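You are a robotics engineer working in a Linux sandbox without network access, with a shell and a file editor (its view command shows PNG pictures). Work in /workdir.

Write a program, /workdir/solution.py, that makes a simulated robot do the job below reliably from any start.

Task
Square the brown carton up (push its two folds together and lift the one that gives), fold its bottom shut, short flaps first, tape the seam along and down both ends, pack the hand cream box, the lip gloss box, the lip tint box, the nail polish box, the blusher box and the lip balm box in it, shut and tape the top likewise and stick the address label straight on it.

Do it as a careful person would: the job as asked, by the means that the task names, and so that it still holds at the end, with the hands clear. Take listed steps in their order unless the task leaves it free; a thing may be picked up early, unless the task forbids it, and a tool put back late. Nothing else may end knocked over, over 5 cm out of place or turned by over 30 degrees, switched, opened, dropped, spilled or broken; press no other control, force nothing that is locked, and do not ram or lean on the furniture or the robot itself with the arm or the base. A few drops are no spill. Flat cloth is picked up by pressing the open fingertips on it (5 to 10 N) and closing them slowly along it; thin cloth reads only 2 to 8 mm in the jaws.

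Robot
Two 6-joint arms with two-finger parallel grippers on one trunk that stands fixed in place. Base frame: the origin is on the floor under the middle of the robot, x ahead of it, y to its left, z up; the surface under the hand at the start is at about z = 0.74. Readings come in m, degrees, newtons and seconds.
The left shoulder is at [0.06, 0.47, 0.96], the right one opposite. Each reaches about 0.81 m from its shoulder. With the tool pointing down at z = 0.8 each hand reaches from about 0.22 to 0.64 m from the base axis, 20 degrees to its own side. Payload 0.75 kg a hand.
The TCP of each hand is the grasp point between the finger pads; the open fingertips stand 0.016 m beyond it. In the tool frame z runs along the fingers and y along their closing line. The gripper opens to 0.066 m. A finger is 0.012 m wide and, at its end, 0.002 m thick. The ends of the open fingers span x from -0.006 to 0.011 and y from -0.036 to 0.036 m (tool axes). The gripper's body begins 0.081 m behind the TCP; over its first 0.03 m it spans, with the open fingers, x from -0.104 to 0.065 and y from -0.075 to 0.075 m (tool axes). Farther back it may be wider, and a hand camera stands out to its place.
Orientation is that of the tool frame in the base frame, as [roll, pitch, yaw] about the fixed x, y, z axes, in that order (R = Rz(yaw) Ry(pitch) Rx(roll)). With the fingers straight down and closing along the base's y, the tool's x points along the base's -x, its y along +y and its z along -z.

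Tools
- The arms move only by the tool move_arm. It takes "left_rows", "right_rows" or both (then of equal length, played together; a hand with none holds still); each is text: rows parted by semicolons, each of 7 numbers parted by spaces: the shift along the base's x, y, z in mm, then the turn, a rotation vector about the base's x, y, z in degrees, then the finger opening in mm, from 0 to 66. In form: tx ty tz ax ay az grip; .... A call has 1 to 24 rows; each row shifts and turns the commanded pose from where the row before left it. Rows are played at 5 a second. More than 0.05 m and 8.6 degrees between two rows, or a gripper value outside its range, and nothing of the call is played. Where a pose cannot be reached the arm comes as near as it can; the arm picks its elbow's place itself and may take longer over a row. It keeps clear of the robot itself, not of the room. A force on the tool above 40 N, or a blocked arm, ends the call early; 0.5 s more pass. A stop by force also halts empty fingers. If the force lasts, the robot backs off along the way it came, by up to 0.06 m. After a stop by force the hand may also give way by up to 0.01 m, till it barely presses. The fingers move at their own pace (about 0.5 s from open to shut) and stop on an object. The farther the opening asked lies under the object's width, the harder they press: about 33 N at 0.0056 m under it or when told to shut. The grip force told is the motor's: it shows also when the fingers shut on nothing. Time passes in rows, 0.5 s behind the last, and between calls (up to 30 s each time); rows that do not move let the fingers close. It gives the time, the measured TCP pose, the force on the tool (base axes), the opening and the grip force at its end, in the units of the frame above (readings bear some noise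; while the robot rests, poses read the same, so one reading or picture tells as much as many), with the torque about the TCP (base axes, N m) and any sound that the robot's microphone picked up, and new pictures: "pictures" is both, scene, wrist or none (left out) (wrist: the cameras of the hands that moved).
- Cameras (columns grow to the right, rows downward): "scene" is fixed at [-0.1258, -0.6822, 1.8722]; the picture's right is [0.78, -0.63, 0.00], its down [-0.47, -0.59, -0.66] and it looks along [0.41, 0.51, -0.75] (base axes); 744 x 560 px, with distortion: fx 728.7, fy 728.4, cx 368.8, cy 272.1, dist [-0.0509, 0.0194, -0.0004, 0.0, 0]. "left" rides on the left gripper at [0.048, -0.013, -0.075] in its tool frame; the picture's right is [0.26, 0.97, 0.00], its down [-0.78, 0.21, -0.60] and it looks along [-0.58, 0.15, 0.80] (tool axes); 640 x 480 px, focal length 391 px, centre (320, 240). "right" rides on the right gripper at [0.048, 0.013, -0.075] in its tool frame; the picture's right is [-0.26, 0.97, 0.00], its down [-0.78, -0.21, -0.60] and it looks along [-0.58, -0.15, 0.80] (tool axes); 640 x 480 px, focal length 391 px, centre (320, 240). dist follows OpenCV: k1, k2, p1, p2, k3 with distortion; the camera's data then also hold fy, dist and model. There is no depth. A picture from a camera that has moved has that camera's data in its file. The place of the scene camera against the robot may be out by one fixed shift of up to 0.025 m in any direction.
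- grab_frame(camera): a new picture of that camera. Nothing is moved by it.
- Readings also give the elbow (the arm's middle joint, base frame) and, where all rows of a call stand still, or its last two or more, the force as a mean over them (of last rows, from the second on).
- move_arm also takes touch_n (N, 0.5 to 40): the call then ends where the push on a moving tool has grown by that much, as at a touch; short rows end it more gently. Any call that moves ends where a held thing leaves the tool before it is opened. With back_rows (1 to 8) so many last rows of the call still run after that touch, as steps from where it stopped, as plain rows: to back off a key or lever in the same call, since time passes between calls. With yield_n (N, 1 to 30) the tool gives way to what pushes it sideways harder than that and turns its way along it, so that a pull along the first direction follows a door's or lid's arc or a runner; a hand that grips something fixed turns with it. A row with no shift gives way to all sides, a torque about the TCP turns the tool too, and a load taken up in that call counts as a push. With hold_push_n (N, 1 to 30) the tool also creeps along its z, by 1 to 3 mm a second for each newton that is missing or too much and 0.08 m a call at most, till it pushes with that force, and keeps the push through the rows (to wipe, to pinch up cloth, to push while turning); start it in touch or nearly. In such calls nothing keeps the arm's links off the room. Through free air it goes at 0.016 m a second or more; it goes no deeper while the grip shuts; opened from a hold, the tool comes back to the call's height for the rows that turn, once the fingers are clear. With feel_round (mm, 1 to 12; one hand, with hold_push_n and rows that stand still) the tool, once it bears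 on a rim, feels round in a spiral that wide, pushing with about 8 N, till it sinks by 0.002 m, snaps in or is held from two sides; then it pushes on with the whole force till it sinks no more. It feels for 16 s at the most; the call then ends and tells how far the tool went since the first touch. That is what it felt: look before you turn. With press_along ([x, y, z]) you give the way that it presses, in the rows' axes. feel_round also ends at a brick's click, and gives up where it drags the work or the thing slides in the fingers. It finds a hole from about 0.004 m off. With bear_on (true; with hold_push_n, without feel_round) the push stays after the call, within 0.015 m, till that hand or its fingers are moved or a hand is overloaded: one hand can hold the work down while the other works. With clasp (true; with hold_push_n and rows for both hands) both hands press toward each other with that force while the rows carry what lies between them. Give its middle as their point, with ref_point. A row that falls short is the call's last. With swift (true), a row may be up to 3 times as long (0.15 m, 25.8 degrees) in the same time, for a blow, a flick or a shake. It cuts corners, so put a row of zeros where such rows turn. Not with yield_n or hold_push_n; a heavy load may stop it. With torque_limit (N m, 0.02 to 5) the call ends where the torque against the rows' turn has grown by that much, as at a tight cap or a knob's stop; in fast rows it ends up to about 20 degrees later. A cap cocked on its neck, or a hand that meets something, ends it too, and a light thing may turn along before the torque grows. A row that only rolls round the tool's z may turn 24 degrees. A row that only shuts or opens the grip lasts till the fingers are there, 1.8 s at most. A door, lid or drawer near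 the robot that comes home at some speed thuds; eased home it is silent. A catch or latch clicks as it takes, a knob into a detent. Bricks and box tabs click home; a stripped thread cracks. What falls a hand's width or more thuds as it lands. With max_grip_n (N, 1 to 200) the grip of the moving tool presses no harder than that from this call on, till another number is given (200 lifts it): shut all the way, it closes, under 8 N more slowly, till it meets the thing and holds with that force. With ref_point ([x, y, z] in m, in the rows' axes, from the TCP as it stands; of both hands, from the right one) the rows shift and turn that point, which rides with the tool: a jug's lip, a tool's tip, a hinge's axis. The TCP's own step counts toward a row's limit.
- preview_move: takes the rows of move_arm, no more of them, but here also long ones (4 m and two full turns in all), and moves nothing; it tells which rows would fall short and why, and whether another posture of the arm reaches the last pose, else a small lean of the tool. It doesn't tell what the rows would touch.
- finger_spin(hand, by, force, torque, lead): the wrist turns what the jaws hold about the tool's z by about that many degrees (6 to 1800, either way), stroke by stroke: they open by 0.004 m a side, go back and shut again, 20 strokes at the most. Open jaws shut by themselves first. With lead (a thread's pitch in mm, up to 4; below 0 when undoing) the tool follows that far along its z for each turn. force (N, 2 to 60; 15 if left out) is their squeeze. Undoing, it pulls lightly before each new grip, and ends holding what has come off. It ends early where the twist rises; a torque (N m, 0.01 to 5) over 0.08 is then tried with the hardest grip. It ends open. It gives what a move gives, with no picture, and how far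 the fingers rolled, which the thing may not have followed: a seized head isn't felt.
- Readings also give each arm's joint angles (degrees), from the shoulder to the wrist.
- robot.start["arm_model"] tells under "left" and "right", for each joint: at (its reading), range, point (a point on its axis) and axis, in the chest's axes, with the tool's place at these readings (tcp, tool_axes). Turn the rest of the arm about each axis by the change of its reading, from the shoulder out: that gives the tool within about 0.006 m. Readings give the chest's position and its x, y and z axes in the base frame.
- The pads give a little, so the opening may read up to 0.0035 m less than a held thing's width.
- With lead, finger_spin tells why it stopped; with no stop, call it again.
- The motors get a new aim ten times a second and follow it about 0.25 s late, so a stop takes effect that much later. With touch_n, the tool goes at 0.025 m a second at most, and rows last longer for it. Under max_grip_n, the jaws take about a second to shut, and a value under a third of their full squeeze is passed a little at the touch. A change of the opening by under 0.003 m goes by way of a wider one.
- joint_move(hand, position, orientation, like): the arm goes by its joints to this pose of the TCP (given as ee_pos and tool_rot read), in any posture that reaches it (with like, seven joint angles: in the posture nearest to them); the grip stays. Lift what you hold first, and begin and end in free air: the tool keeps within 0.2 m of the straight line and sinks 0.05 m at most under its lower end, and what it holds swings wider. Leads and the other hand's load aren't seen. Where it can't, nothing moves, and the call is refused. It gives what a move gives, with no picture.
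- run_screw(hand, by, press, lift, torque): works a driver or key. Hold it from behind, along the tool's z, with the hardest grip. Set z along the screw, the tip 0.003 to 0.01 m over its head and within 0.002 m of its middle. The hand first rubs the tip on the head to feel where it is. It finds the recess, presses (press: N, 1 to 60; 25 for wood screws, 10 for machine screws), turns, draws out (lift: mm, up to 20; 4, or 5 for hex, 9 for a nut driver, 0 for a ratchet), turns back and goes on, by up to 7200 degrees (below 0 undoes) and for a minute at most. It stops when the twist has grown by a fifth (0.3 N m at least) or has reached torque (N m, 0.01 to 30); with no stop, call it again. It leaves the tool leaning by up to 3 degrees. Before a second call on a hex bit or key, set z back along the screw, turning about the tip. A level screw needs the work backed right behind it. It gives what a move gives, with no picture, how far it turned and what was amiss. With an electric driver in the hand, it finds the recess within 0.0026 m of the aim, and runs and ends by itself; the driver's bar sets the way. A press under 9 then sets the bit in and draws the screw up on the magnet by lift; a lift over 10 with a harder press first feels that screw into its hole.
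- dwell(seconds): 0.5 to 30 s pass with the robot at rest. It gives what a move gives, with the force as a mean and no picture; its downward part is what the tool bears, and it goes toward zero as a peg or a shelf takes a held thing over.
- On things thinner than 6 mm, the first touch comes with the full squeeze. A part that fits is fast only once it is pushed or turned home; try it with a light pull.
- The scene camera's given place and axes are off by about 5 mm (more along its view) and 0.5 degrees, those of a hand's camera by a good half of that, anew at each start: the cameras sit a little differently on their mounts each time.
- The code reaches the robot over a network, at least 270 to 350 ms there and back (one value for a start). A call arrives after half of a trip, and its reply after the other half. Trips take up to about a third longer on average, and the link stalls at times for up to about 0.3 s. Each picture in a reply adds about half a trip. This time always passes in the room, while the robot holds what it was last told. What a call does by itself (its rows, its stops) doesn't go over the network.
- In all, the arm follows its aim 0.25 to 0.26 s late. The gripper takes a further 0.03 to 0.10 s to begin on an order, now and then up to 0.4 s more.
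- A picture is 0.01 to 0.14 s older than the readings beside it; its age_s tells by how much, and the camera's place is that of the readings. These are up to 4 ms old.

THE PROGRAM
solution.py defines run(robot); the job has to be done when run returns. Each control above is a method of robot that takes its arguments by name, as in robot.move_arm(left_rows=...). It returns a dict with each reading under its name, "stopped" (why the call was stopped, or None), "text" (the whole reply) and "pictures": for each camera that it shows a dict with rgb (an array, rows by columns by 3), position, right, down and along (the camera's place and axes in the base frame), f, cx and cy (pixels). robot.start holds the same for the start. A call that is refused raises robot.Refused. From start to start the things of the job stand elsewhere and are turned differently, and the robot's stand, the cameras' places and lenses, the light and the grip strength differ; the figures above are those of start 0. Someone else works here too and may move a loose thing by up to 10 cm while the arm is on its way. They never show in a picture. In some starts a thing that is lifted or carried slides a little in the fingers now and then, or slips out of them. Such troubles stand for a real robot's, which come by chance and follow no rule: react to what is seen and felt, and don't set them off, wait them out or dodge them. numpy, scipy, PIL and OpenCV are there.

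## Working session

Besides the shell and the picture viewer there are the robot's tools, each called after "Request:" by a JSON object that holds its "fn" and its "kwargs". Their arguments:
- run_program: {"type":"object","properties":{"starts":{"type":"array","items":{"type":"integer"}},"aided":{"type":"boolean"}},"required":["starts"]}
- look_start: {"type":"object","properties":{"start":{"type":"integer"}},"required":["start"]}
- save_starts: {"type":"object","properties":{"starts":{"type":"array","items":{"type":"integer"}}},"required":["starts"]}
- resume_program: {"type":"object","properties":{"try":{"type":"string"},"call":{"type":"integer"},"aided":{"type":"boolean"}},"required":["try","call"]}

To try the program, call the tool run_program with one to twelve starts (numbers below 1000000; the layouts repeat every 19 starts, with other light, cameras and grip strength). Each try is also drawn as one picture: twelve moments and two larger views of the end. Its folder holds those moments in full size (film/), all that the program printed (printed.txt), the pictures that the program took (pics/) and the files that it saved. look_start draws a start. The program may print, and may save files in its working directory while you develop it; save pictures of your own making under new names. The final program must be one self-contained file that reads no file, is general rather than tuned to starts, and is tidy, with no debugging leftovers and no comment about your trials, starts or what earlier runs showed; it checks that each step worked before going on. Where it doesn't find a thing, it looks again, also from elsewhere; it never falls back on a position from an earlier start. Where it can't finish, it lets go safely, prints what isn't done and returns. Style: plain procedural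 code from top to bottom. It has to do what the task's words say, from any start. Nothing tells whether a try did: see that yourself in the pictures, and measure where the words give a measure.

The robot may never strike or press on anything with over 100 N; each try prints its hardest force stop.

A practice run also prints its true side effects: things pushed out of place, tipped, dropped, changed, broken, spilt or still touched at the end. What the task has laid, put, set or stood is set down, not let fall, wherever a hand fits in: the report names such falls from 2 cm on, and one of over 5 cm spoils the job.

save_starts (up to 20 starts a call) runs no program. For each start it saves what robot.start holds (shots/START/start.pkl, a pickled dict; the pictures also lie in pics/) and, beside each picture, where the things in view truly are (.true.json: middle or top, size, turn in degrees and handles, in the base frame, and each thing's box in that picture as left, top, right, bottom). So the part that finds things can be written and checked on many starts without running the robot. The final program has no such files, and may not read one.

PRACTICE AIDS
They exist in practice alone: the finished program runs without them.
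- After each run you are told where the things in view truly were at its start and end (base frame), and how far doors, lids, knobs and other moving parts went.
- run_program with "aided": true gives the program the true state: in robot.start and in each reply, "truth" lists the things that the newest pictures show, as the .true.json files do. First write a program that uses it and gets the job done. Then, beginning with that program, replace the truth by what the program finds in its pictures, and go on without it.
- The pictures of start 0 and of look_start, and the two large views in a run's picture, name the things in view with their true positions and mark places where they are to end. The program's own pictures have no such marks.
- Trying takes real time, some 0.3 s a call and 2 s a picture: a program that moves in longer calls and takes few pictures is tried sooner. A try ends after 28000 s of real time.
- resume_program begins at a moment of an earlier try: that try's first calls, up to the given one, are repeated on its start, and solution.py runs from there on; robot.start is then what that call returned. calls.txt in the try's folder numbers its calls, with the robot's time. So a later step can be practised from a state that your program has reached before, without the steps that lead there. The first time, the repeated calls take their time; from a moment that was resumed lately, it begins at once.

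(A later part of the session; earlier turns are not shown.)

View /tmp/m0.png

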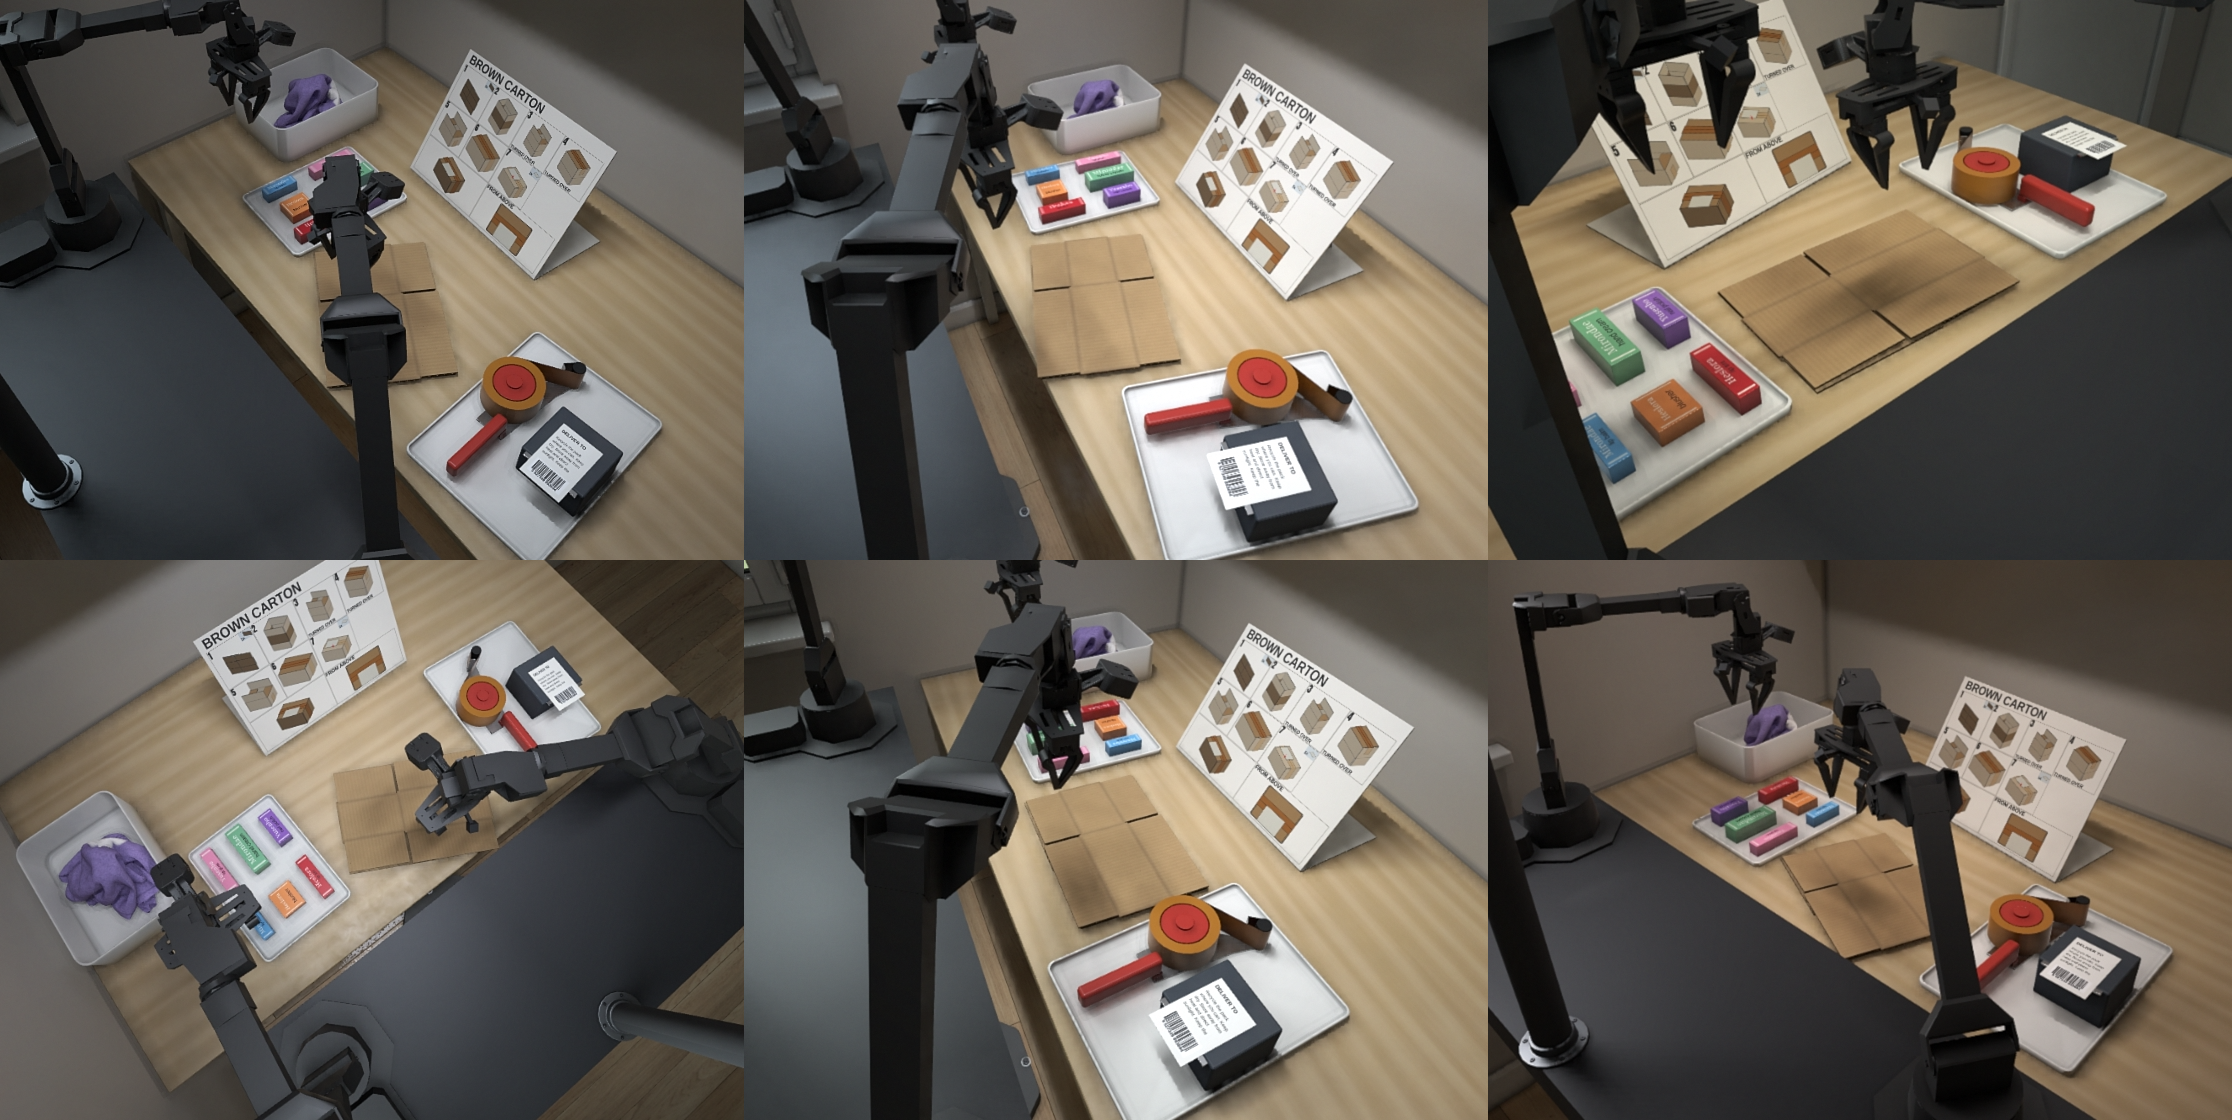

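```bash
cd /workdir; cat > tab.py <<'E'
import json,pickle
import numpy as np
names={}
for s in range(19):
    T={}
    for c in ('scene','right','left'):
        for t in json.load(open(f'shots/{s}/pics/000_{c}.true.json'))['things']:
            T[t['name']]=t; names[t['name']]=t
    d=pickle.load(open(f'shots/{s}/start.pkl','rb'))
    print('---',s,d['left_ee_pos'],d['right_ee_pos'],d['pictures']['scene']['position'])
    print('   ',end='')
    for n,t in T.items():
        if n in('brown carton','address label','white goods tray','hand cream box','lip tint box') or 'tape' in n or 'gun' in n or 'print' in n:
            print(n[-8:],t.get('centre'),t.get('yaw'),end='; ')
    print()
for n,t in names.items(): print(t)
E
python3 tab.py
```

```text
--- 0 [0.3679, 0.3274, 1.072] [0.3519, -0.0065, 0.9534] [-0.1258 -0.6822  1.8722]
   n carton [0.471, 0.068, 0.742] -121.0; ream box [0.606, 0.33, 0.762] -92.0; tint box [0.464, 0.259, 0.759] -92.0; ss label [0.429, -0.448, 0.82] -85.0; 
--- 1 [0.3469, 0.3532, 1.0293] [0.2861, -0.0307, 1.0427] [ 0.1511 -0.6558  1.5177]
   n carton [0.473, 0.07, 0.742] -108.0; ream box [0.636, 0.324, 0.762] -95.0; tint box [0.49, 0.261, 0.759] -95.0; ss label [0.475, -0.433, 0.82] -105.0; ods tray [0.566, 0.33, 0.746] -95.0; 
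--- 2 [0.3338, 0.2518, 1.0797] [0.352, -0.0172, 0.9531] [-0.1691  0.4913  1.349 ]
   n carton [0.419, 0.042, 0.742] -94.0; ream box [0.518, 0.3, 0.762] -88.0; tint box [0.38, 0.221, 0.759] -88.0; ss label [0.409, -0.494, 0.82] -93.0; 
--- 3 [0.3377, 0.4675, 0.9955] [0.2849, 0.0366, 0.9528] [0.1828 0.3051 1.7849]
   ream box [0.508, 0.38, 0.762] -88.0; tint box [0.371, 0.3, 0.759] -88.0; ss label [0.386, -0.393, 0.82] -94.0; 
--- 4 [0.4285, 0.3387, 1.0394] [0.3483, -0.0533, 1.0144] [ 0.1699 -0.6185  1.4876]
   n carton [0.468, 0.092, 0.742] -93.0; ream box [0.473, 0.352, 0.762] 89.0; tint box [0.615, 0.423, 0.759] 89.0; ss label [0.415, -0.383, 0.82] -87.0; ods tray [0.543, 0.35, 0.746] 89.0; 
--- 5 [0.3963, 0.308, 1.0486] [0.3522, -0.0052, 0.98] [-0.4105 -0.7507  1.6021]
   n carton [0.442, 0.069, 0.742] -114.0; ream box [0.399, 0.328, 0.762] 89.0; tint box [0.541, 0.4, 0.759] 89.0; ss label [0.419, -0.431, 0.82] -90.0; 
--- 6 [0.2726, 0.4156, 0.982] [0.2863, 0.0275, 0.9526] [-0.1999  0.6941  1.8525]
   n carton [0.393, 0.153, 0.742] -88.0; ream box [0.533, 0.43, 0.762] -89.0; tint box [0.394, 0.352, 0.759] -89.0; ss label [0.393, -0.34, 0.82] -80.0; ods tray [0.463, 0.429, 0.746] -89.0; 
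--- 7 [0.3742, 0.4405, 0.9926] [0.3497, -0.0453, 1.0188] [0.1415 0.4805 1.6791]
   n carton [0.417, 0.077, 0.742] -114.0; ream box [0.512, 0.327, 0.762] -91.0; tint box [0.371, 0.253, 0.759] -91.0; ss label [0.41, -0.451, 0.82] -86.0; ods tray [0.442, 0.328, 0.746] -91.0; 
--- 8 [0.3656, 0.2019, 1.0374] [0.2804, -0.0674, 1.0474] [-0.1488  0.4508  1.4208]
   n carton [0.43, -0.02, 0.742] -89.0; ream box [0.508, 0.23, 0.762] -90.0; tint box [0.368, 0.155, 0.759] -90.0; ss label [0.397, -0.551, 0.82] -92.0; ods tray [0.438, 0.23, 0.746] -90.0; 
--- 9 [0.3274, 0.2601, 1.0853] [0.2837, -0.052, 1.0526] [ 0.1643 -0.6355  1.675 ]
   n carton [0.388, -0.032, 0.742] 1.0; ream box [0.385, 0.383, 0.762] 1.0; tint box [0.462, 0.244, 0.759] 1.0; ss label [0.419, -0.53, 0.82] -100.0; ods tray [0.386, 0.313, 0.746] 1.0; 
--- 10 [0.2608, 0.1254, 1.0713] [0.2802, -0.0668, 1.0547] [ 0.1723 -0.8309  1.4974]
   ream box [0.508, 0.23, 0.762] -90.0; tint box [0.368, 0.155, 0.759] -90.0; ss label [0.417, -0.552, 0.82] -90.0; ods tray [0.438, 0.23, 0.746] -90.0; 
--- 11 [0.4115, 0.4123, 1.0565] [0.2871, 0.0194, 0.9529] [ 0.2683 -0.5263  1.6316]
   n carton [0.466, 0.104, 0.742] -91.0; ream box [0.587, 0.385, 0.762] -92.0; tint box [0.445, 0.313, 0.759] -92.0; ss label [0.441, -0.398, 0.82] -84.0; 
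--- 12 [0.3222, 0.4114, 1.0417] [0.3523, 0.0192, 0.953] [0.2682 0.3746 1.7618]
   ream box [0.442, 0.437, 0.762] 79.0; tint box [0.594, 0.484, 0.759] 79.0; ss label [0.46, -0.359, 0.82] -88.0; tape gun [0.492, -0.218, 0.774] 2.0; 
--- 13 [0.3299, 0.3794, 1.0705] [0.3513, -0.0247, 0.9805] [-0.0772 -1.5331  2.2638]
   ream box [0.467, 0.409, 0.762] -76.0; tint box [0.349, 0.303, 0.759] -76.0; ss label [0.383, -0.331, 0.82] -90.0; tape gun [0.419, -0.191, 0.774] 0.0; 
--- 14 [0.3683, 0.2846, 0.9784] [0.3514, -0.0209, 0.9532] [-0.1132  0.6939  1.8643]
   n carton [0.387, 0.043, 0.742] -108.0; ream box [0.532, 0.336, 0.762] -93.0; tint box [0.388, 0.269, 0.759] -93.0; ss label [0.381, -0.437, 0.82] -93.0; 
--- 15 [0.3163, 0.3622, 1.0809] [0.287, -0.022, 1.0409] [0.029  0.5171 1.5747]
   n carton [0.404, 0.085, 0.742] -85.0; ream box [0.561, 0.342, 0.762] -88.0; tint box [0.424, 0.261, 0.759] -88.0; ss label [0.408, -0.446, 0.82] -93.0; 
--- 16 [0.3469, 0.4623, 0.9969] [0.352, -0.0004, 0.9532] [ 0.3236 -0.6227  1.481 ]
   n carton [0.353, 0.156, 0.742] -98.0; ream box [0.517, 0.441, 0.762] -92.0; tint box [0.375, 0.37, 0.759] -92.0; ss label [0.391, -0.328, 0.82] -99.0; 
--- 17 [0.4297, 0.3756, 1.0648] [0.3505, -0.0406, 1.0286] [ 0.241  -0.6523  1.5368]
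   ream box [0.548, 0.346, 0.762] -89.0; tint box [0.41, 0.268, 0.759] -89.0; ss label [0.393, -0.436, 0.82] -91.0; ods tray [0.478, 0.344, 0.746] -89.0; 
--- 18 [0.3115, 0.3158, 1.064] [0.3523, 0.011, 0.9526] [-0.1398 -0.55    1.9121]
   n carton [0.37, 0.109, 0.742] -92.0; ream box [0.409, 0.385, 0.762] 79.0; tint box [0.561, 0.432, 0.759] 79.0; ss label [0.369, -0.4, 0.82] -94.0; 
{'name': 'brown carton', 'centre': [0.37, 0.109, 0.742], 'size': [0.2, 0.096, 0.004], 'yaw': -92.0, 'tilt': 0, 'foot_top_z': [0.74, 0.743], 'box': [177, 6, 186, 118]}
{'name': 'hand cream box', 'centre': [0.409, 0.385, 0.762], 'size': [0.038, 0.11, 0.034], 'yaw': 79.0, 'tilt': 0, 'foot_top_z': [0.745, 0.779], 'box': [317, 83, 402, 204]}
{'name': 'lip gloss box', 'centre': [0.395, 0.312, 0.758], 'size': [0.026, 0.11, 0.026], 'yaw': 79.0, 'tilt': 0, 'foot_top_z': [0.745, 0.771], 'box': [255, 52, 320, 174]}
{'name': 'lip tint box', 'centre': [0.561, 0.432, 0.759], 'size': [0.028, 0.1, 0.028], 'yaw': 79.0, 'tilt': 0, 'foot_top_z': [0.745, 0.773], 'box': [333, 224, 390, 301]}
{'name': 'nail polish box', 'centre': [0.423, 0.459, 0.762], 'size': [0.034, 0.078, 0.034], 'yaw': 79.0, 'tilt': 0, 'foot_top_z': [0.745, 0.779], 'box': [385, 128, 458, 214]}
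{'name': 'blusher box', 'centre': [0.547, 0.359, 0.757], 'size': [0.054, 0.06, 0.024], 'yaw': 79.0, 'tilt': 0, 'foot_top_z': [0.745, 0.769], 'box': [275, 215, 335, 275]}
{'name': 'lip balm box', 'centre': [0.533, 0.285, 0.758], 'size': [0.026, 0.078, 0.026], 'yaw': 79.0, 'tilt': 0, 'foot_top_z': [0.745, 0.771], 'box': [223, 191, 266, 261]}
{'name': 'address label', 'centre': [0.369, -0.4, 0.82], 'size': [0.076, 0.114, 0.0], 'yaw': -94.0, 'tilt': 0, 'foot_top_z': [0.819, 0.821]}
{'name': 'brown carton back bottom flap', 'centre': [0.282, -0.028, 0.751], 'handles': [[0.254, -0.06, 0.751]], 'moves': 'turns', 'axis': [-0.03, -1.0, 0.0], 'pivot': [0.318, -0.029, 0.751], 'now': 0.0, 'shut_open': [90.0, 0.0]}
{'name': 'brown carton back wall', 'centre': [0.366, -0.03, 0.751], 'moves': 'turns', 'axis': [-1.0, 0.03, 0.0], 'pivot': [0.363, -0.13, 0.749], 'now': 178.0, 'shut_open': [90.0, 0.0], 'box': [0, 0, 26, 87]}
{'name': 'brown carton right bottom flap', 'centre': [0.412, -0.103, 0.744], 'handles': [[0.378, -0.091, 0.743]], 'moves': 'turns', 'axis': [-0.33, 0.94, -0.03], 'pivot': [0.445, -0.091, 0.744], 'now': -0.0, 'shut_open': [90.0, 0.0]}
{'name': 'brown carton right wall', 'centre': [0.487, -0.077, 0.744], 'moves': 'turns', 'axis': [-0.94, -0.33, 0.0], 'pivot': [0.464, -0.01, 0.743], 'now': 2.0, 'shut_open': [90.0, 0.0]}
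{'name': 'brown carton front bottom flap', 'centre': [0.286, 0.112, 0.742], 'handles': [[0.26, 0.145, 0.742]], 'moves': 'turns', 'axis': [0.03, 1.0, 0.0], 'pivot': [0.322, 0.111, 0.742], 'now': 0.0, 'shut_open': [90.0, 0.0]}
{'name': 'brown carton back top flap', 'centre': [0.45, -0.033, 0.751], 'handles': [[0.477, -0.033, 0.751]], 'moves': 'turns', 'axis': [0.03, 1.0, 0.0], 'pivot': [0.414, -0.032, 0.751], 'now': 0.0, 'shut_open': [90.0, 0.0], 'box': [0, 81, 32, 142]}
{'name': 'brown carton left bottom flap', 'centre': [0.291, 0.142, 0.748], 'handles': [[0.263, 0.12, 0.749]], 'moves': 'turns', 'axis': [-0.03, -1.0, 0.03], 'pivot': [0.327, 0.141, 0.748], 'now': 0.0, 'shut_open': [90.0, 0.0], 'box': [128, 0, 181, 13]}
{'name': 'brown carton right top flap', 'centre': [0.41, -0.023, 0.744], 'handles': [[0.437, -0.027, 0.744]], 'moves': 'turns', 'axis': [-0.13, -0.99, 0.03], 'pivot': [0.375, -0.018, 0.744], 'now': -0.0, 'shut_open': [90.0, 0.0]}
{'name': 'brown carton inside', 'top': [0.328, 0.111, 0.813], 'size': [0.188, 0.128], 'yaw': -92.0}
{'name': 'white goods tray', 'centre': [0.478, 0.344, 0.746], 'size': [0.23, 0.3, 0.013], 'yaw': -89.0, 'tilt': 0, 'foot_top_z': [0.74, 0.753], 'box': [157, 0, 432, 227]}
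{'name': 'brown carton left wall', 'centre': [0.371, 0.14, 0.748], 'moves': 'turns', 'axis': [-1.0, 0.03, 0.0], 'pivot': [0.369, 0.07, 0.749], 'now': 2.0, 'shut_open': [90.0, 0.0], 'box': [7, 0, 185, 115]}
{'name': 'brown carton front top flap', 'centre': [0.454, 0.107, 0.742], 'handles': [[0.481, 0.106, 0.742]], 'moves': 'turns', 'axis': [-0.03, -1.0, 0.0], 'pivot': [0.418, 0.108, 0.742], 'now': 0.0, 'shut_open': [90.0, 0.0], 'box': [21, 83, 178, 139]}
{'name': 'brown carton left top flap', 'centre': [0.507, -0.031, 0.748], 'handles': [[0.509, -0.058, 0.748]], 'moves': 'turns', 'axis': [0.99, 0.09, -0.03], 'pivot': [0.504, 0.005, 0.748], 'now': 0.0, 'shut_open': [90.0, 0.0]}
{'name': 'red tape gun', 'centre': [0.419, -0.191, 0.774], 'size': [0.307, 0.125, 0.058], 'yaw': 0.0, 'tilt': 0, 'foot_top_z': [0.745, 0.803], 'handles': [[0.326, -0.209, 0.774]]}
```

View /tmp/m6.png

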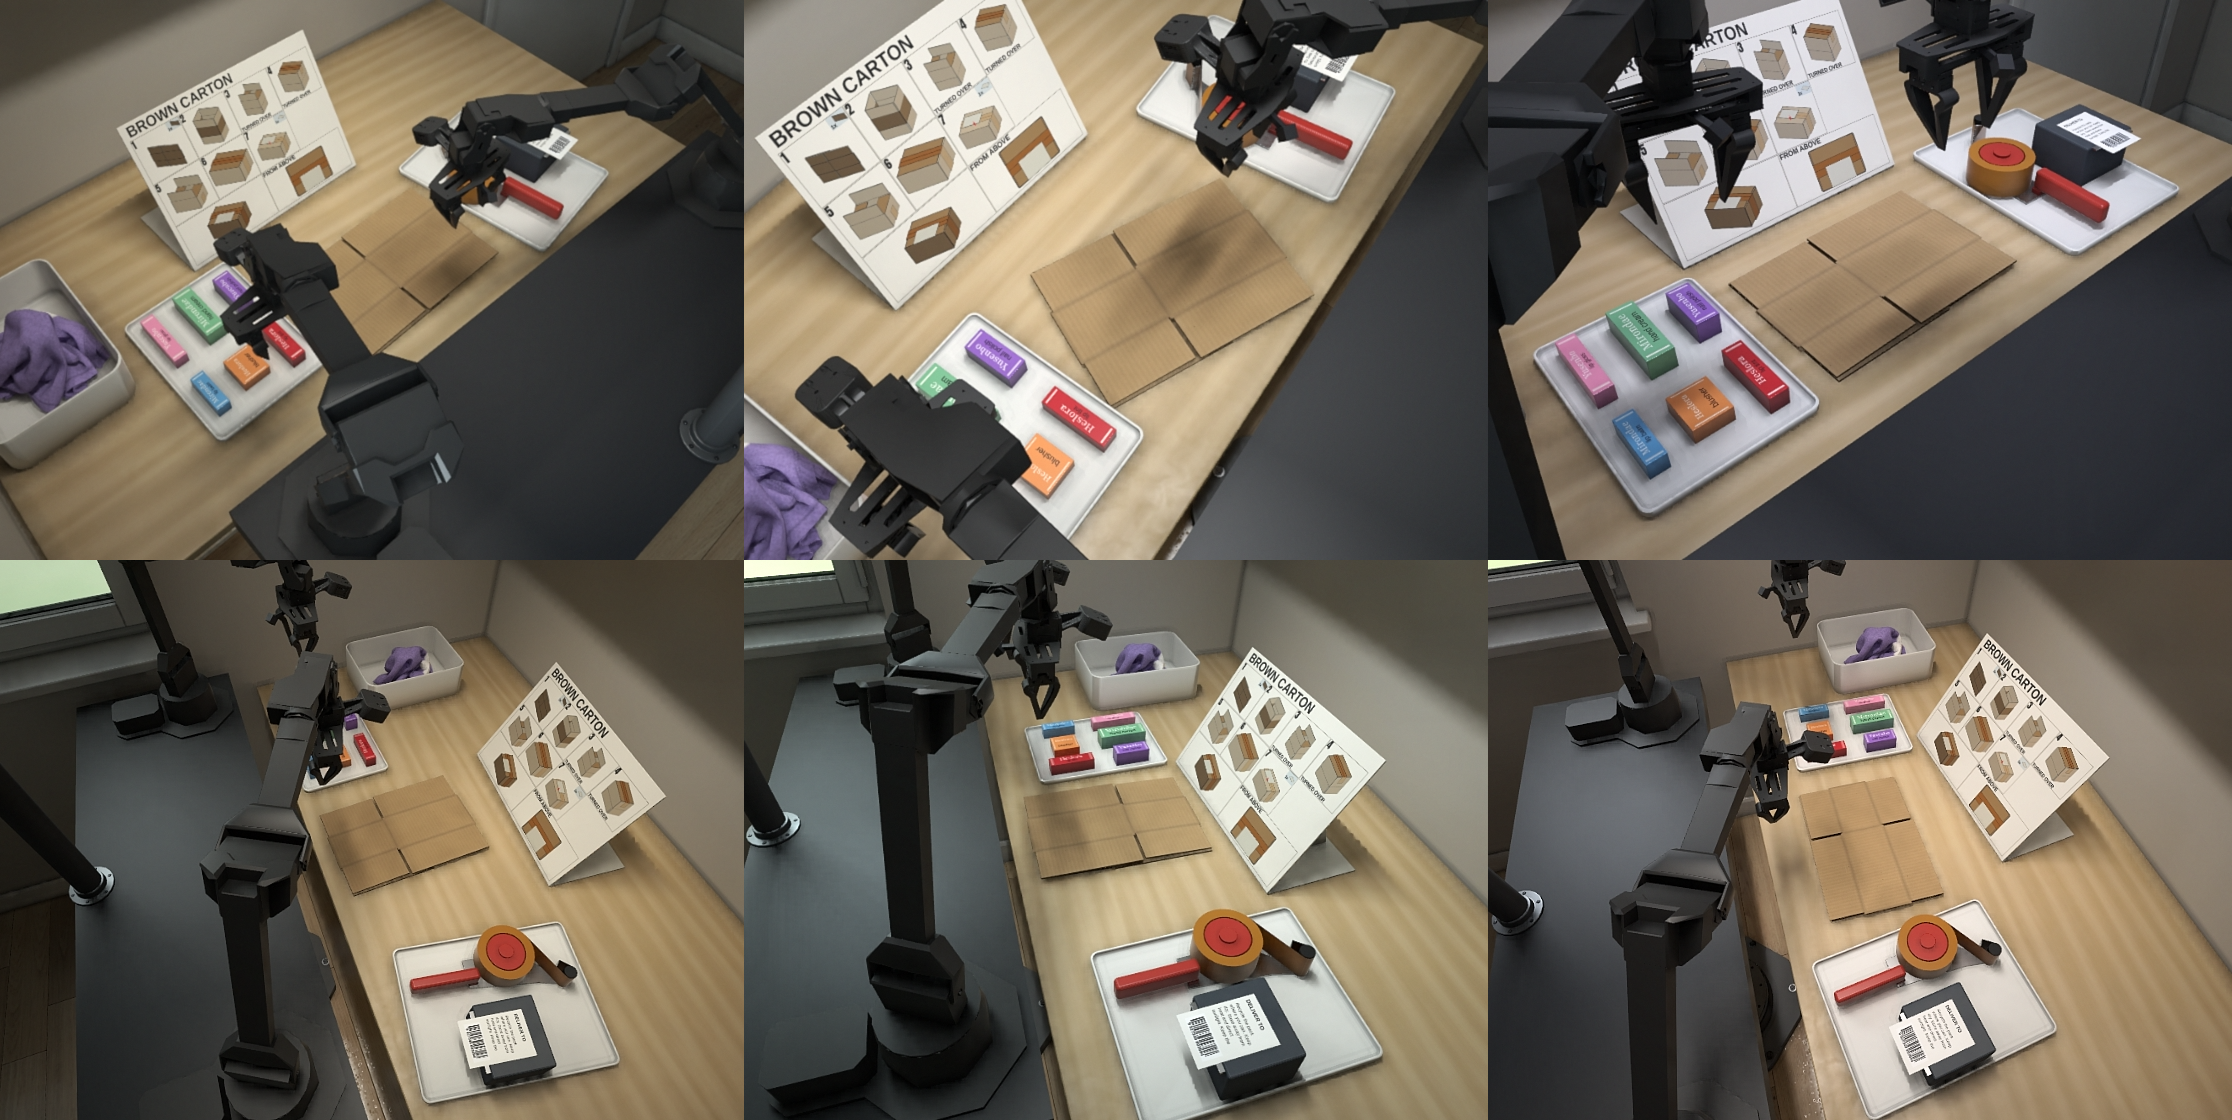

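View /tmp/m12.png

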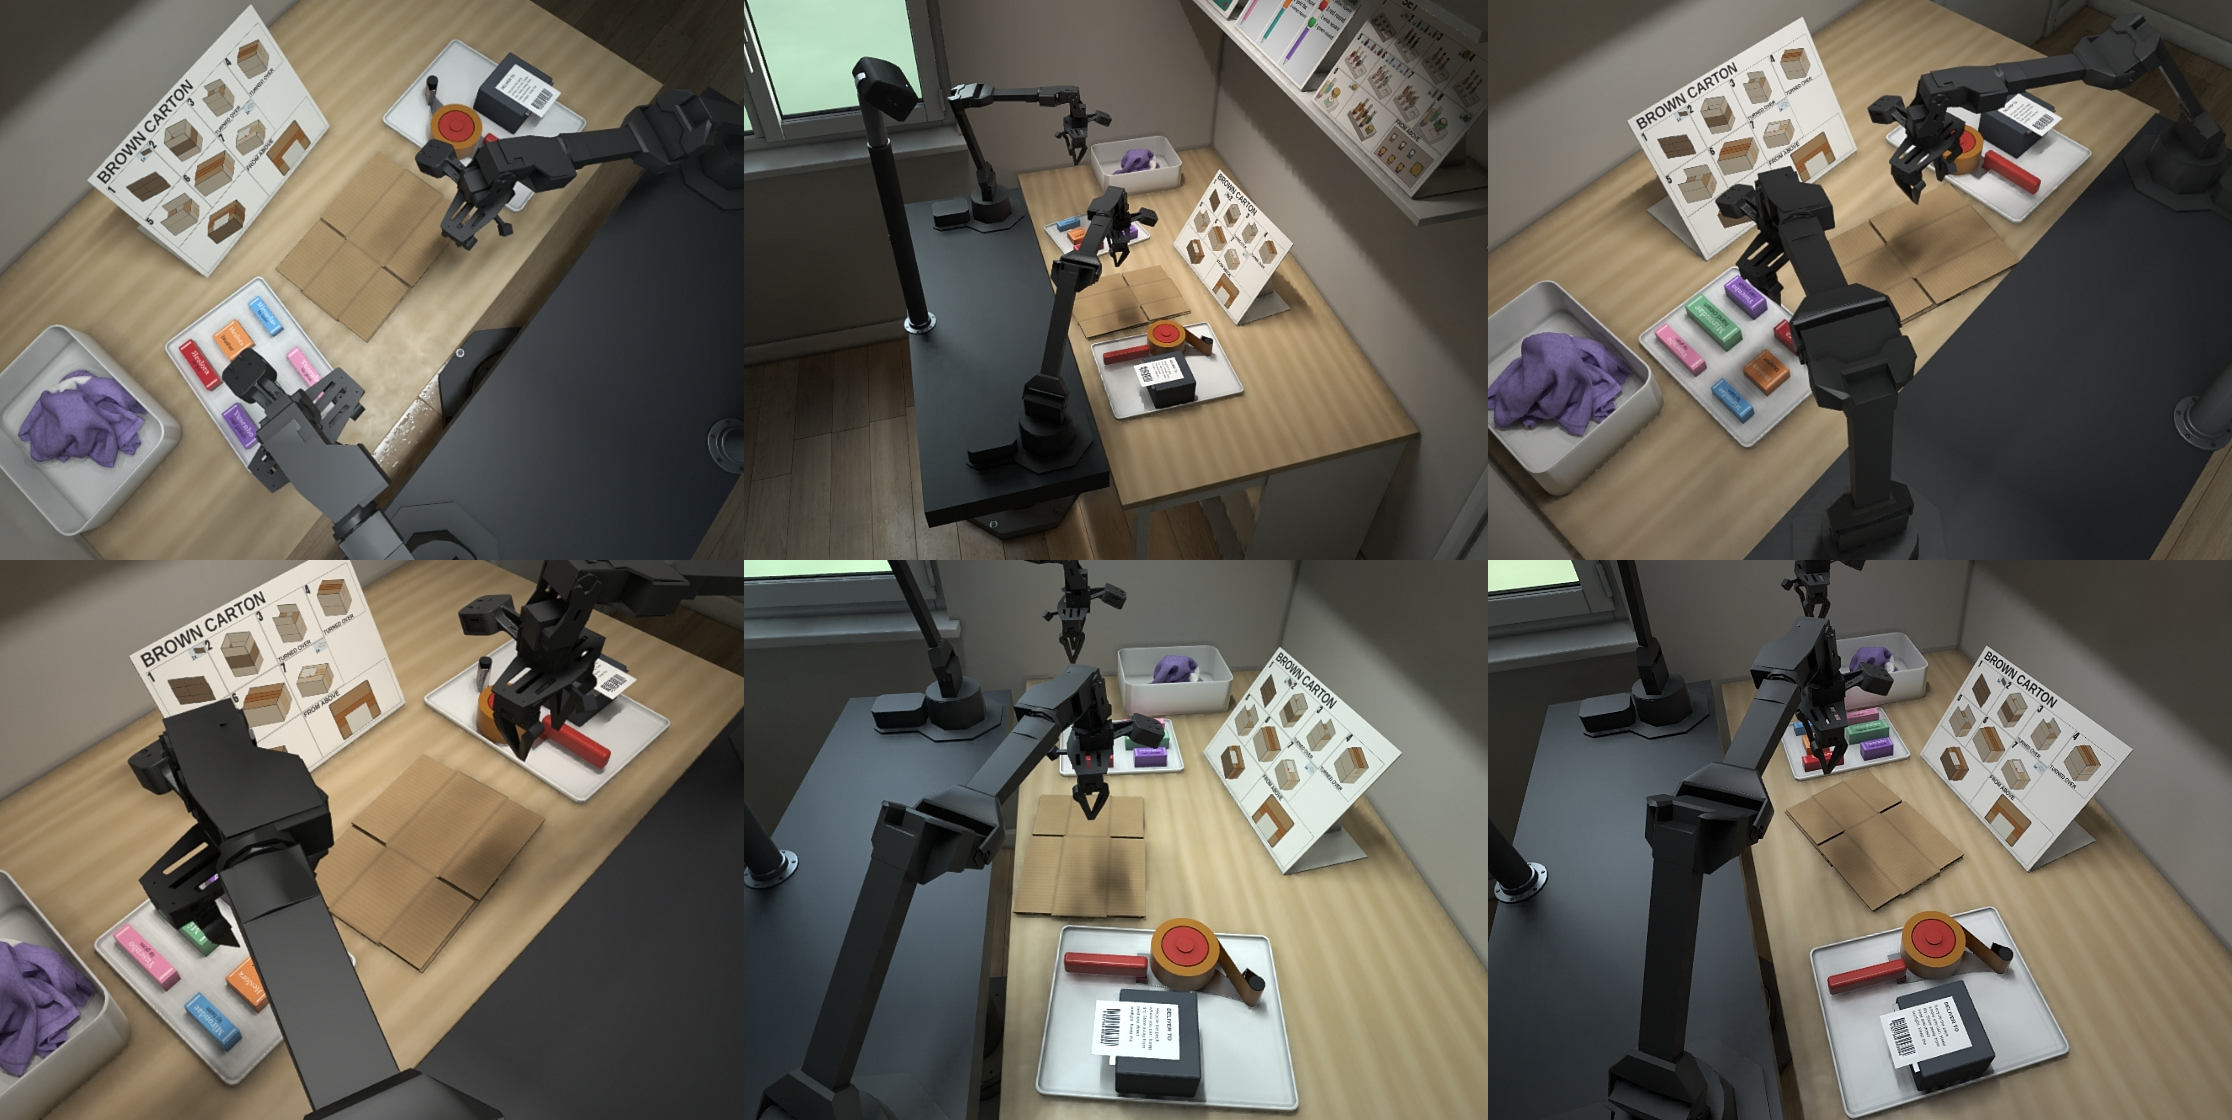

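```bash
mkdir -p /workdir/dev; cd /workdir/dev; cat > kin0.py <<'E'
import pickle,numpy as np
from scipy.spatial.transform import Rotation as Rot
np.set_printoptions(precision=4,suppress=True)
for s in (0,1,5):
  d=pickle.load(open(f'../shots/{s}/start.pkl','rb'))
  for h in ('left','right'):
    m=d['arm_model'][h]
    P=np.array(m['point']);A=np.array(m['axis']);q=np.radians(m['at']);tcp=np.array(m['tcp']);R=np.array(m['tool_axes']).T
    for j in range(6,-1,-1):
        pass
    # undo joints from shoulder out
    for j in range(7):
        if j==2: continue
        r=Rot.from_rotvec(-A[j]/np.linalg.norm(A[j])*q[j]).as_matrix()
        for k in range(j+1,7):
            P[k]=P[j]+r@(P[k]-P[j]);A[k]=r@A[k]
        tcp=P[j]+r@(tcp-P[j]);R=r@R
    if s==0:print(h);print(np.hstack([P,A]))
    print(tcp,R.ravel())
E
python3 kin0.py; python3 - <<'E'
import json
for s in range(19):
    T={}
    for c in ('scene','right','left'):
        for t in json.load(open(f'/workdir/shots/{s}/pics/000_{c}.true.json'))['things']:
            T[t['name']]=t
    o=[]
    for n in ('brown carton back wall','brown carton left wall'):
        if n in T: o.append((T[n]['centre'],T[n]['axis']))
    print(s,o)
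E
```

```text
left
[[ 0.06    0.47   -0.048   0.      0.     -1.    ]
 [ 0.06    0.47    0.      0.0001  1.      0.    ]
 [ 0.06    0.47    0.      0.      0.      0.    ]
 [ 0.1195  0.4699  0.3     0.0001  1.      0.    ]
 [ 0.1194  0.47    0.5     0.0001 -0.     -1.    ]
 [ 0.1194  0.47    0.6     0.      0.9999 -0.    ]
 [ 0.1194  0.47    0.7048  0.0002 -0.     -1.    ]]
[0.1192 0.47   0.7997] [ 1.      0.0007 -0.001  -0.0008  1.      0.      0.001  -0.      1.    ]
right
[[ 0.06   -0.47   -0.0481  0.      0.      1.    ]
 [ 0.06   -0.47    0.     -0.      1.      0.    ]
 [ 0.06   -0.47    0.      0.      0.      0.    ]
 [ 0.1195 -0.47    0.3    -0.      1.      0.    ]
 [ 0.1195 -0.4701  0.5     0.     -0.      1.    ]
 [ 0.1196 -0.47    0.6    -0.      1.     -0.    ]
 [ 0.1196 -0.4701  0.7047  0.0001  0.      1.    ]]
[ 0.1196 -0.47    0.7997] [ 1.     -0.0008 -0.0007  0.0008  1.      0.      0.0007 -0.0001  1.    ]
[0.1195 0.4699 0.7998] [ 1.      0.001  -0.0006 -0.001   1.     -0.      0.0006  0.0001  1.    ]
[ 0.1194 -0.47    0.7997] [ 1.0001 -0.0009 -0.0009  0.0008  1.     -0.      0.0008  0.0001  1.    ]
[0.1193 0.47   0.7997] [ 1.      0.0008 -0.0009 -0.0008  1.      0.0001  0.0008 -0.0001  1.    ]
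[ 0.1195 -0.47    0.7997] [ 1.0001 -0.0007 -0.0008  0.0008  1.     -0.0001  0.0007  0.      1.    ]
0 [([0.399, -0.052, 0.751], [-0.86, 0.51, 0.0])]
1 [([0.43, -0.063, 0.751], [-0.95, 0.31, 0.0])]
2 [([0.409, -0.098, 0.751], [-1.0, 0.07, 0.0]), ([0.421, 0.072, 0.748], [-1.0, 0.07, 0.0])]
3 [([0.329, -0.029, 0.751], [-0.89, 0.46, 0.0]), ([0.408, 0.122, 0.748], [-0.89, 0.46, 0.0])]
4 [([0.462, -0.047, 0.751], [-1.0, 0.04, 0.0])]
5 [([0.386, -0.059, 0.751], [-0.92, 0.4, 0.0])]
6 [([0.398, 0.013, 0.751], [-1.0, -0.04, 0.0]), ([0.392, 0.183, 0.748], [-1.0, -0.04, 0.0])]
7 [([0.359, -0.051, 0.751], [-0.91, 0.41, 0.0]), ([0.429, 0.104, 0.748], [-0.91, 0.41, 0.0])]
8 [([0.432, -0.159, 0.751], [-1.0, -0.02, 0.0]), ([0.429, 0.011, 0.748], [-1.0, -0.02, 0.0])]
9 [([0.528, -0.029, 0.751], [0.02, -1.0, 0.0]), ([0.358, -0.033, 0.748], [0.02, -1.0, 0.0])]
10 [([0.339, -0.046, 0.751], [0.03, 1.0, 0.0]), ([0.509, -0.051, 0.748], [0.03, 1.0, 0.0])]
11 [([0.463, -0.036, 0.751], [-1.0, 0.03, 0.0]), ([0.467, 0.134, 0.748], [-1.0, 0.03, 0.0])]
12 [([0.509, 0.014, 0.751], [-1.0, -0.02, 0.0]), ([0.505, 0.184, 0.748], [-1.0, -0.02, 0.0])]
13 [([0.33, 0.033, 0.751], [-0.09, 1.0, 0.0]), ([0.499, 0.049, 0.748], [-0.09, 1.0, 0.0])]
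14 [([0.343, -0.09, 0.751], [-0.95, 0.32, 0.0]), ([0.397, 0.071, 0.748], [-0.95, 0.32, 0.0])]
15 [([0.417, -0.055, 0.751], [-1.0, -0.09, 0.0]), ([0.401, 0.115, 0.748], [-1.0, -0.09, 0.0])]
16 [([0.335, 0.017, 0.751], [-0.99, 0.13, 0.0])]
17 [([0.477, -0.048, 0.751], [-0.94, -0.33, 0.0]), ([0.421, 0.113, 0.748], [-0.94, -0.33, 0.0])]
18 [([0.366, -0.03, 0.751], [-1.0, 0.03, 0.0]), ([0.371, 0.14, 0.748], [-1.0, 0.03, 0.0])]
```

```bash
cd /workdir/dev; cat > lib0.py <<'E'
import numpy as np, json, pickle, time, os
from scipy.spatial.transform import Rotation as Rot
np.set_printoptions(precision=4, suppress=True, linewidth=200)
def rpy2R(a): return Rot.from_euler('xyz', a, degrees=True).as_matrix()
def R2rpy(R): return Rot.from_matrix(R).as_euler('xyz', degrees=True)
def unit(v):
    v=np.asarray(v,float); return v/np.linalg.norm(v)
def frame(z, x):
    z=unit(z); x=np.asarray(x,float); x=unit(x-z*(x@z)); return np.column_stack([x,np.cross(z,x),z])
CAMP={'left':np.array([0.048,-0.013,-0.075]),'right':np.array([0.048,0.013,-0.075])}
CAMR={'left':np.array([[0.26,0.97,0],[-0.78,0.21,-0.6],[-0.58,0.15,0.8]]).T,'right':np.array([[-0.26,0.97,0],[-0.78,-0.21,-0.6],[-0.58,-0.15,0.8]]).T}
def look_pose(h, eye, target, up):
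    """tool pose so that camera is at eye looking at target, picture-down along `up`"""
    a=unit(np.array(target)-eye); d=np.array(up,float); d=unit(d-a*(d@a)); r=np.cross(d,a)
    C=np.column_stack([r,d,a]); u,_,v=np.linalg.svd(CAMR[h]); R=C@(u@v).T
    return np.array(eye)-R@CAMP[h], R
E
cat > e1.py <<'E'
def run(robot):
    print(os.getcwd(), os.listdir('.'), os.path.exists('/workdir/dev'))
    print(dir(robot))
    print(robot.start.keys())
    print(json.dumps(robot.start.get('truth'))[:300])
    def look(h,eye,t,up):
        p,R=look_pose(h,np.array(eye),t,up)
        try:
            r=robot.joint_move(hand=h,position=list(p),orientation=list(R2rpy(R)))
            print('cmd',p,R2rpy(R)); print(r['text'])
            r=robot.grab_frame(camera=h); print(r['text'])
            print([ (t['name'],t.get('centre')) for t in r['truth']] if isinstance(r['truth'],list) else r['truth'])
        except robot.Refused as e: print('refused',e)
    look('right',[0.5,-0.15,1.02],[0.72,-0.1,0.88],[0,0,1])
    look('right',[0.5,0.0,1.02],[0.72,0.05,0.92],[0,0,1])
    look('right',[0.42,-0.3,1.08],[0.47,-0.3,0.78],[1,0,0])
    look('right',[0.54,-0.28,0.97],[0.58,-0.28,0.78],[1,0,0])
    look('right',[0.55,-0.43,0.95],[0.56,-0.29,0.78],[0,0,1])
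    look('right',[0.27,-0.42,0.97],[0.4,-0.44,0.8],[0,0,1])
    r=robot.grab_frame(camera='scene'); print(r['text'])
E
cat lib0.py e1.py > ../solution.py
```

```text
(no output)
```

Request:
{"fn": "run_program", "kwargs": {"starts": [0], "aided": true}}

```text
start 0: the program ran to its end; ended at 11 s after 11 calls; force stops 0; side effects: none; picture: runs/003_start0/film.png
truly, at the start (base frame, m): brown carton middle [0.471, 0.068, 0.742], turned -121.0 degrees; hand cream box middle [0.606, 0.33, 0.762], turned -92.0 degrees; lip gloss box middle [0.608, 0.405, 0.758], turned -92.0 degrees; lip tint box middle [0.464, 0.259, 0.759], turned -92.0 degrees; nail polish box middle [0.604, 0.255, 0.762], turned -92.0 degrees; blusher box middle [0.466, 0.334, 0.757], turned -92.0 degrees; lip balm box middle [0.468, 0.409, 0.758], turned -92.0 degrees; address label middle [0.429, -0.448, 0.82], turned -85.0 degrees; brown carton back bottom flap middle [0.328, -0.009, 0.751], turned to 0.0 degrees (shut 90.0, open 0.0); brown carton back wall middle [0.399, -0.052, 0.751], turned to 178.0 degrees (shut 90.0, open 0.0); brown carton right bottom flap middle [0.315, -0.037, 0.744], turned to -0.0 degrees (shut 90.0, open 0.0); brown carton right wall middle [0.384, -0.078, 0.744], turned to 2.0 degrees (shut 90.0, open 0.0); brown carton front bottom flap middle [0.399, 0.111, 0.742], turned to 0.0 degrees (shut 90.0, open 0.0); brown carton back top flap middle [0.471, -0.095, 0.751], turned to 0.0 degrees (shut 90.0, open 0.0); brown carton left bottom flap middle [0.418, 0.135, 0.748], turned to 0.0 degrees (shut 90.0, open 0.0); brown carton right top flap middle [0.453, -0.119, 0.744], turned to -0.0 degrees (shut 90.0, open 0.0)
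truly, at the end (base frame, m): brown carton middle [0.471, 0.068, 0.742], turned -121.0 degrees; hand cream box middle [0.606, 0.33, 0.762], turned -92.0 degrees; brown carton inside top [0.435, 0.09, 0.813], turned -121.0 degrees; lip gloss box middle [0.608, 0.405, 0.758], turned -92.0 degrees; lip tint box middle [0.464, 0.259, 0.759], turned -92.0 degrees; nail polish box middle [0.604, 0.255, 0.762], turned -92.0 degrees; blusher box middle [0.466, 0.334, 0.757], turned -92.0 degrees; lip balm box middle [0.468, 0.409, 0.758], turned -92.0 degrees; address label middle [0.429, -0.448, 0.82], turned -85.0 degrees; label feeder middle [0.455, -0.446, 0.782], turned -85.0 degrees; white tool tray middle [0.468, -0.374, 0.746], turned -85.0 degrees; red tape gun middle [0.453, -0.305, 0.774], turned 5.0 degrees; brown carton right top flap middle [0.453, -0.119, 0.744], turned to -0.0 degrees (shut 90.0, open 0.0); white goods tray middle [0.536, 0.332, 0.746], turned -92.0 degrees; brown carton left bottom flap middle [0.418, 0.135, 0.748], turned to 0.0 degrees (shut 90.0, open 0.0); brown carton right wall middle [0.384, -0.078, 0.744], turned to 2.0 degrees (shut 90.0, open 0.0)
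truly, parts that move: brown carton back bottom flap turns from 90 (shut) to 0 (open) degrees: 0 at the start, 0 to 0 on the way, 0 at the end; brown carton back wall turns from 90 (shut) to 0 (open) degrees: 178 at the start, 178 to 178 on the way, 178 at the end; brown carton right bottom flap turns from 90 (shut) to 0 (open) degrees: -0 at the start, -0 to -0 on the way, -0 at the end; brown carton right wall turns from 90 (shut) to 0 (open) degrees: 2 at the start, 2 to 2 on the way, 2 at the end; brown carton front bottom flap turns from 90 (shut) to 0 (open) degrees: 0 at the start, 0 to 0 on the way, 0 at the end; brown carton back top flap turns from 90 (shut) to 0 (open) degrees: 0 at the start, 0 to 0 on the way, 0 at the end; brown carton left bottom flap turns from 90 (shut) to 0 (open) degrees: 0 at the start, 0 to 0 on the way, 0 at the end; brown carton right top flap turns from 90 (shut) to 0 (open) degrees: -0 at the start, -0 to -0 on the way, -0 at the end
ight_torque: [0.1, 0.22, -0.04]
right_width: 0.0661
right_grip_force: 0.1
right_joint angles: [9.7, 34.1, 0.0, 75.6, 3.0, 70.0, -92.2]
right_elbow: [0.2754, -0.4352, 1.1764]
chest position: [-0.0, -0.0001, 0.96]
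chest axes: [[1.0, 0.0, 0.0], [0.0, 1.0, 0.0], [0.0, 0.0, 1.0]]
taken
[('brown carton', [0.471, 0.068, 0.742]), ('hand cream box', [0.606, 0.33, 0.762]), ('lip gloss box', [0.608, 0.405, 0.758]), ('lip tint box', [0.464, 0.259, 0.759]), ('nail polish box', [0.604, 0.255, 0.762]), ('blusher box', [0.466, 0.334, 0.757]), ('lip balm box', [0.468, 0.409, 0.758]), ('address label', [0.429, -0.448, 0.82]), ('red tape gun', [0.453, -0.305, 0.774]), ('label feeder', [0.455, -0.446, 0.782]), ('white tool tray', [0.468, -0.374, 0.746]), ('brown carton right top flap', [0.453, -0.119, 0.744]), ('brown carton back top flap', [0.471, -0.095, 0.751]), ('brown carton right wall', [0.384, -0.078, 0.744]), ('white goods tray', [0.536, 0.332, 0.746]), ('brown carton back wall', [0.399, -0.052, 0.751])]
cmd [ 0.3204 -0.4281  0.8959] [-179.6069    0.9446 -173.8089]
time_s: 10.2
left_ee_pos: [0.3681, 0.327, 1.0719]
left_tool_rot: [179.8, -0.9, -180.0]
left_ft_force: [-0.1, -0.1, 0.5]
left_torque: [0.07, 0.02, 0.02]
left_width: 0.0658
left_grip_force: 0.2
left_joint angles: [24.8, -3.2, 0.0, 91.5, 0.2, 92.6, 24.7]
left_elbow: [0.1014, 0.4505, 1.2637]
right_ee_pos: [0.3193, -0.4281, 0.8914]
right_tool_rot: [-179.6, -0.4, -173.4]
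right_ft_force: [8.3, 1.8, -0.2]
right_torque: [0.02, 0.22, -0.01]
right_width: 0.0661
right_grip_force: 0.1
right_joint angles: [9.5, -7.5, 0.0, 133.0, -0.4, 55.0, 3.0]
right_elbow: [0.0792, -0.4662, 1.2639]
chest position: [-0.0, -0.0001, 0.96]
chest axes: [[1.0, -0.0001, 0.0], [0.0001, 1.0, 0.0], [0.0, 0.0, 1.0]]
taken
[('brown carton', [0.471, 0.068, 0.742]), ('hand cream box', [0.606, 0.33, 0.762]), ('lip gloss box', [0.608, 0.405, 0.758]), ('lip tint box', [0.464, 0.259, 0.759]), ('nail polish box', [0.604, 0.255, 0.762]), ('blusher box', [0.466, 0.334, 0.757]), ('lip balm box', [0.468, 0.409, 0.758]), ('address label', [0.429, -0.448, 0.82]), ('label feeder', [0.455, -0.446, 0.782]), ('white tool tray', [0.468, -0.374, 0.746]), ('red tape gun', [0.453, -0.305, 0.774]), ('brown carton right top flap', [0.453, -0.119, 0.744]), ('white goods tray', [0.536, 0.332, 0.746]), ('brown carton left bottom flap', [0.418, 0.135, 0.748]), ('brown carton right wall', [0.384, -0.078, 0.744]), ('brown carton back top flap', [0.471, -0.095, 0.751])]
taken
```

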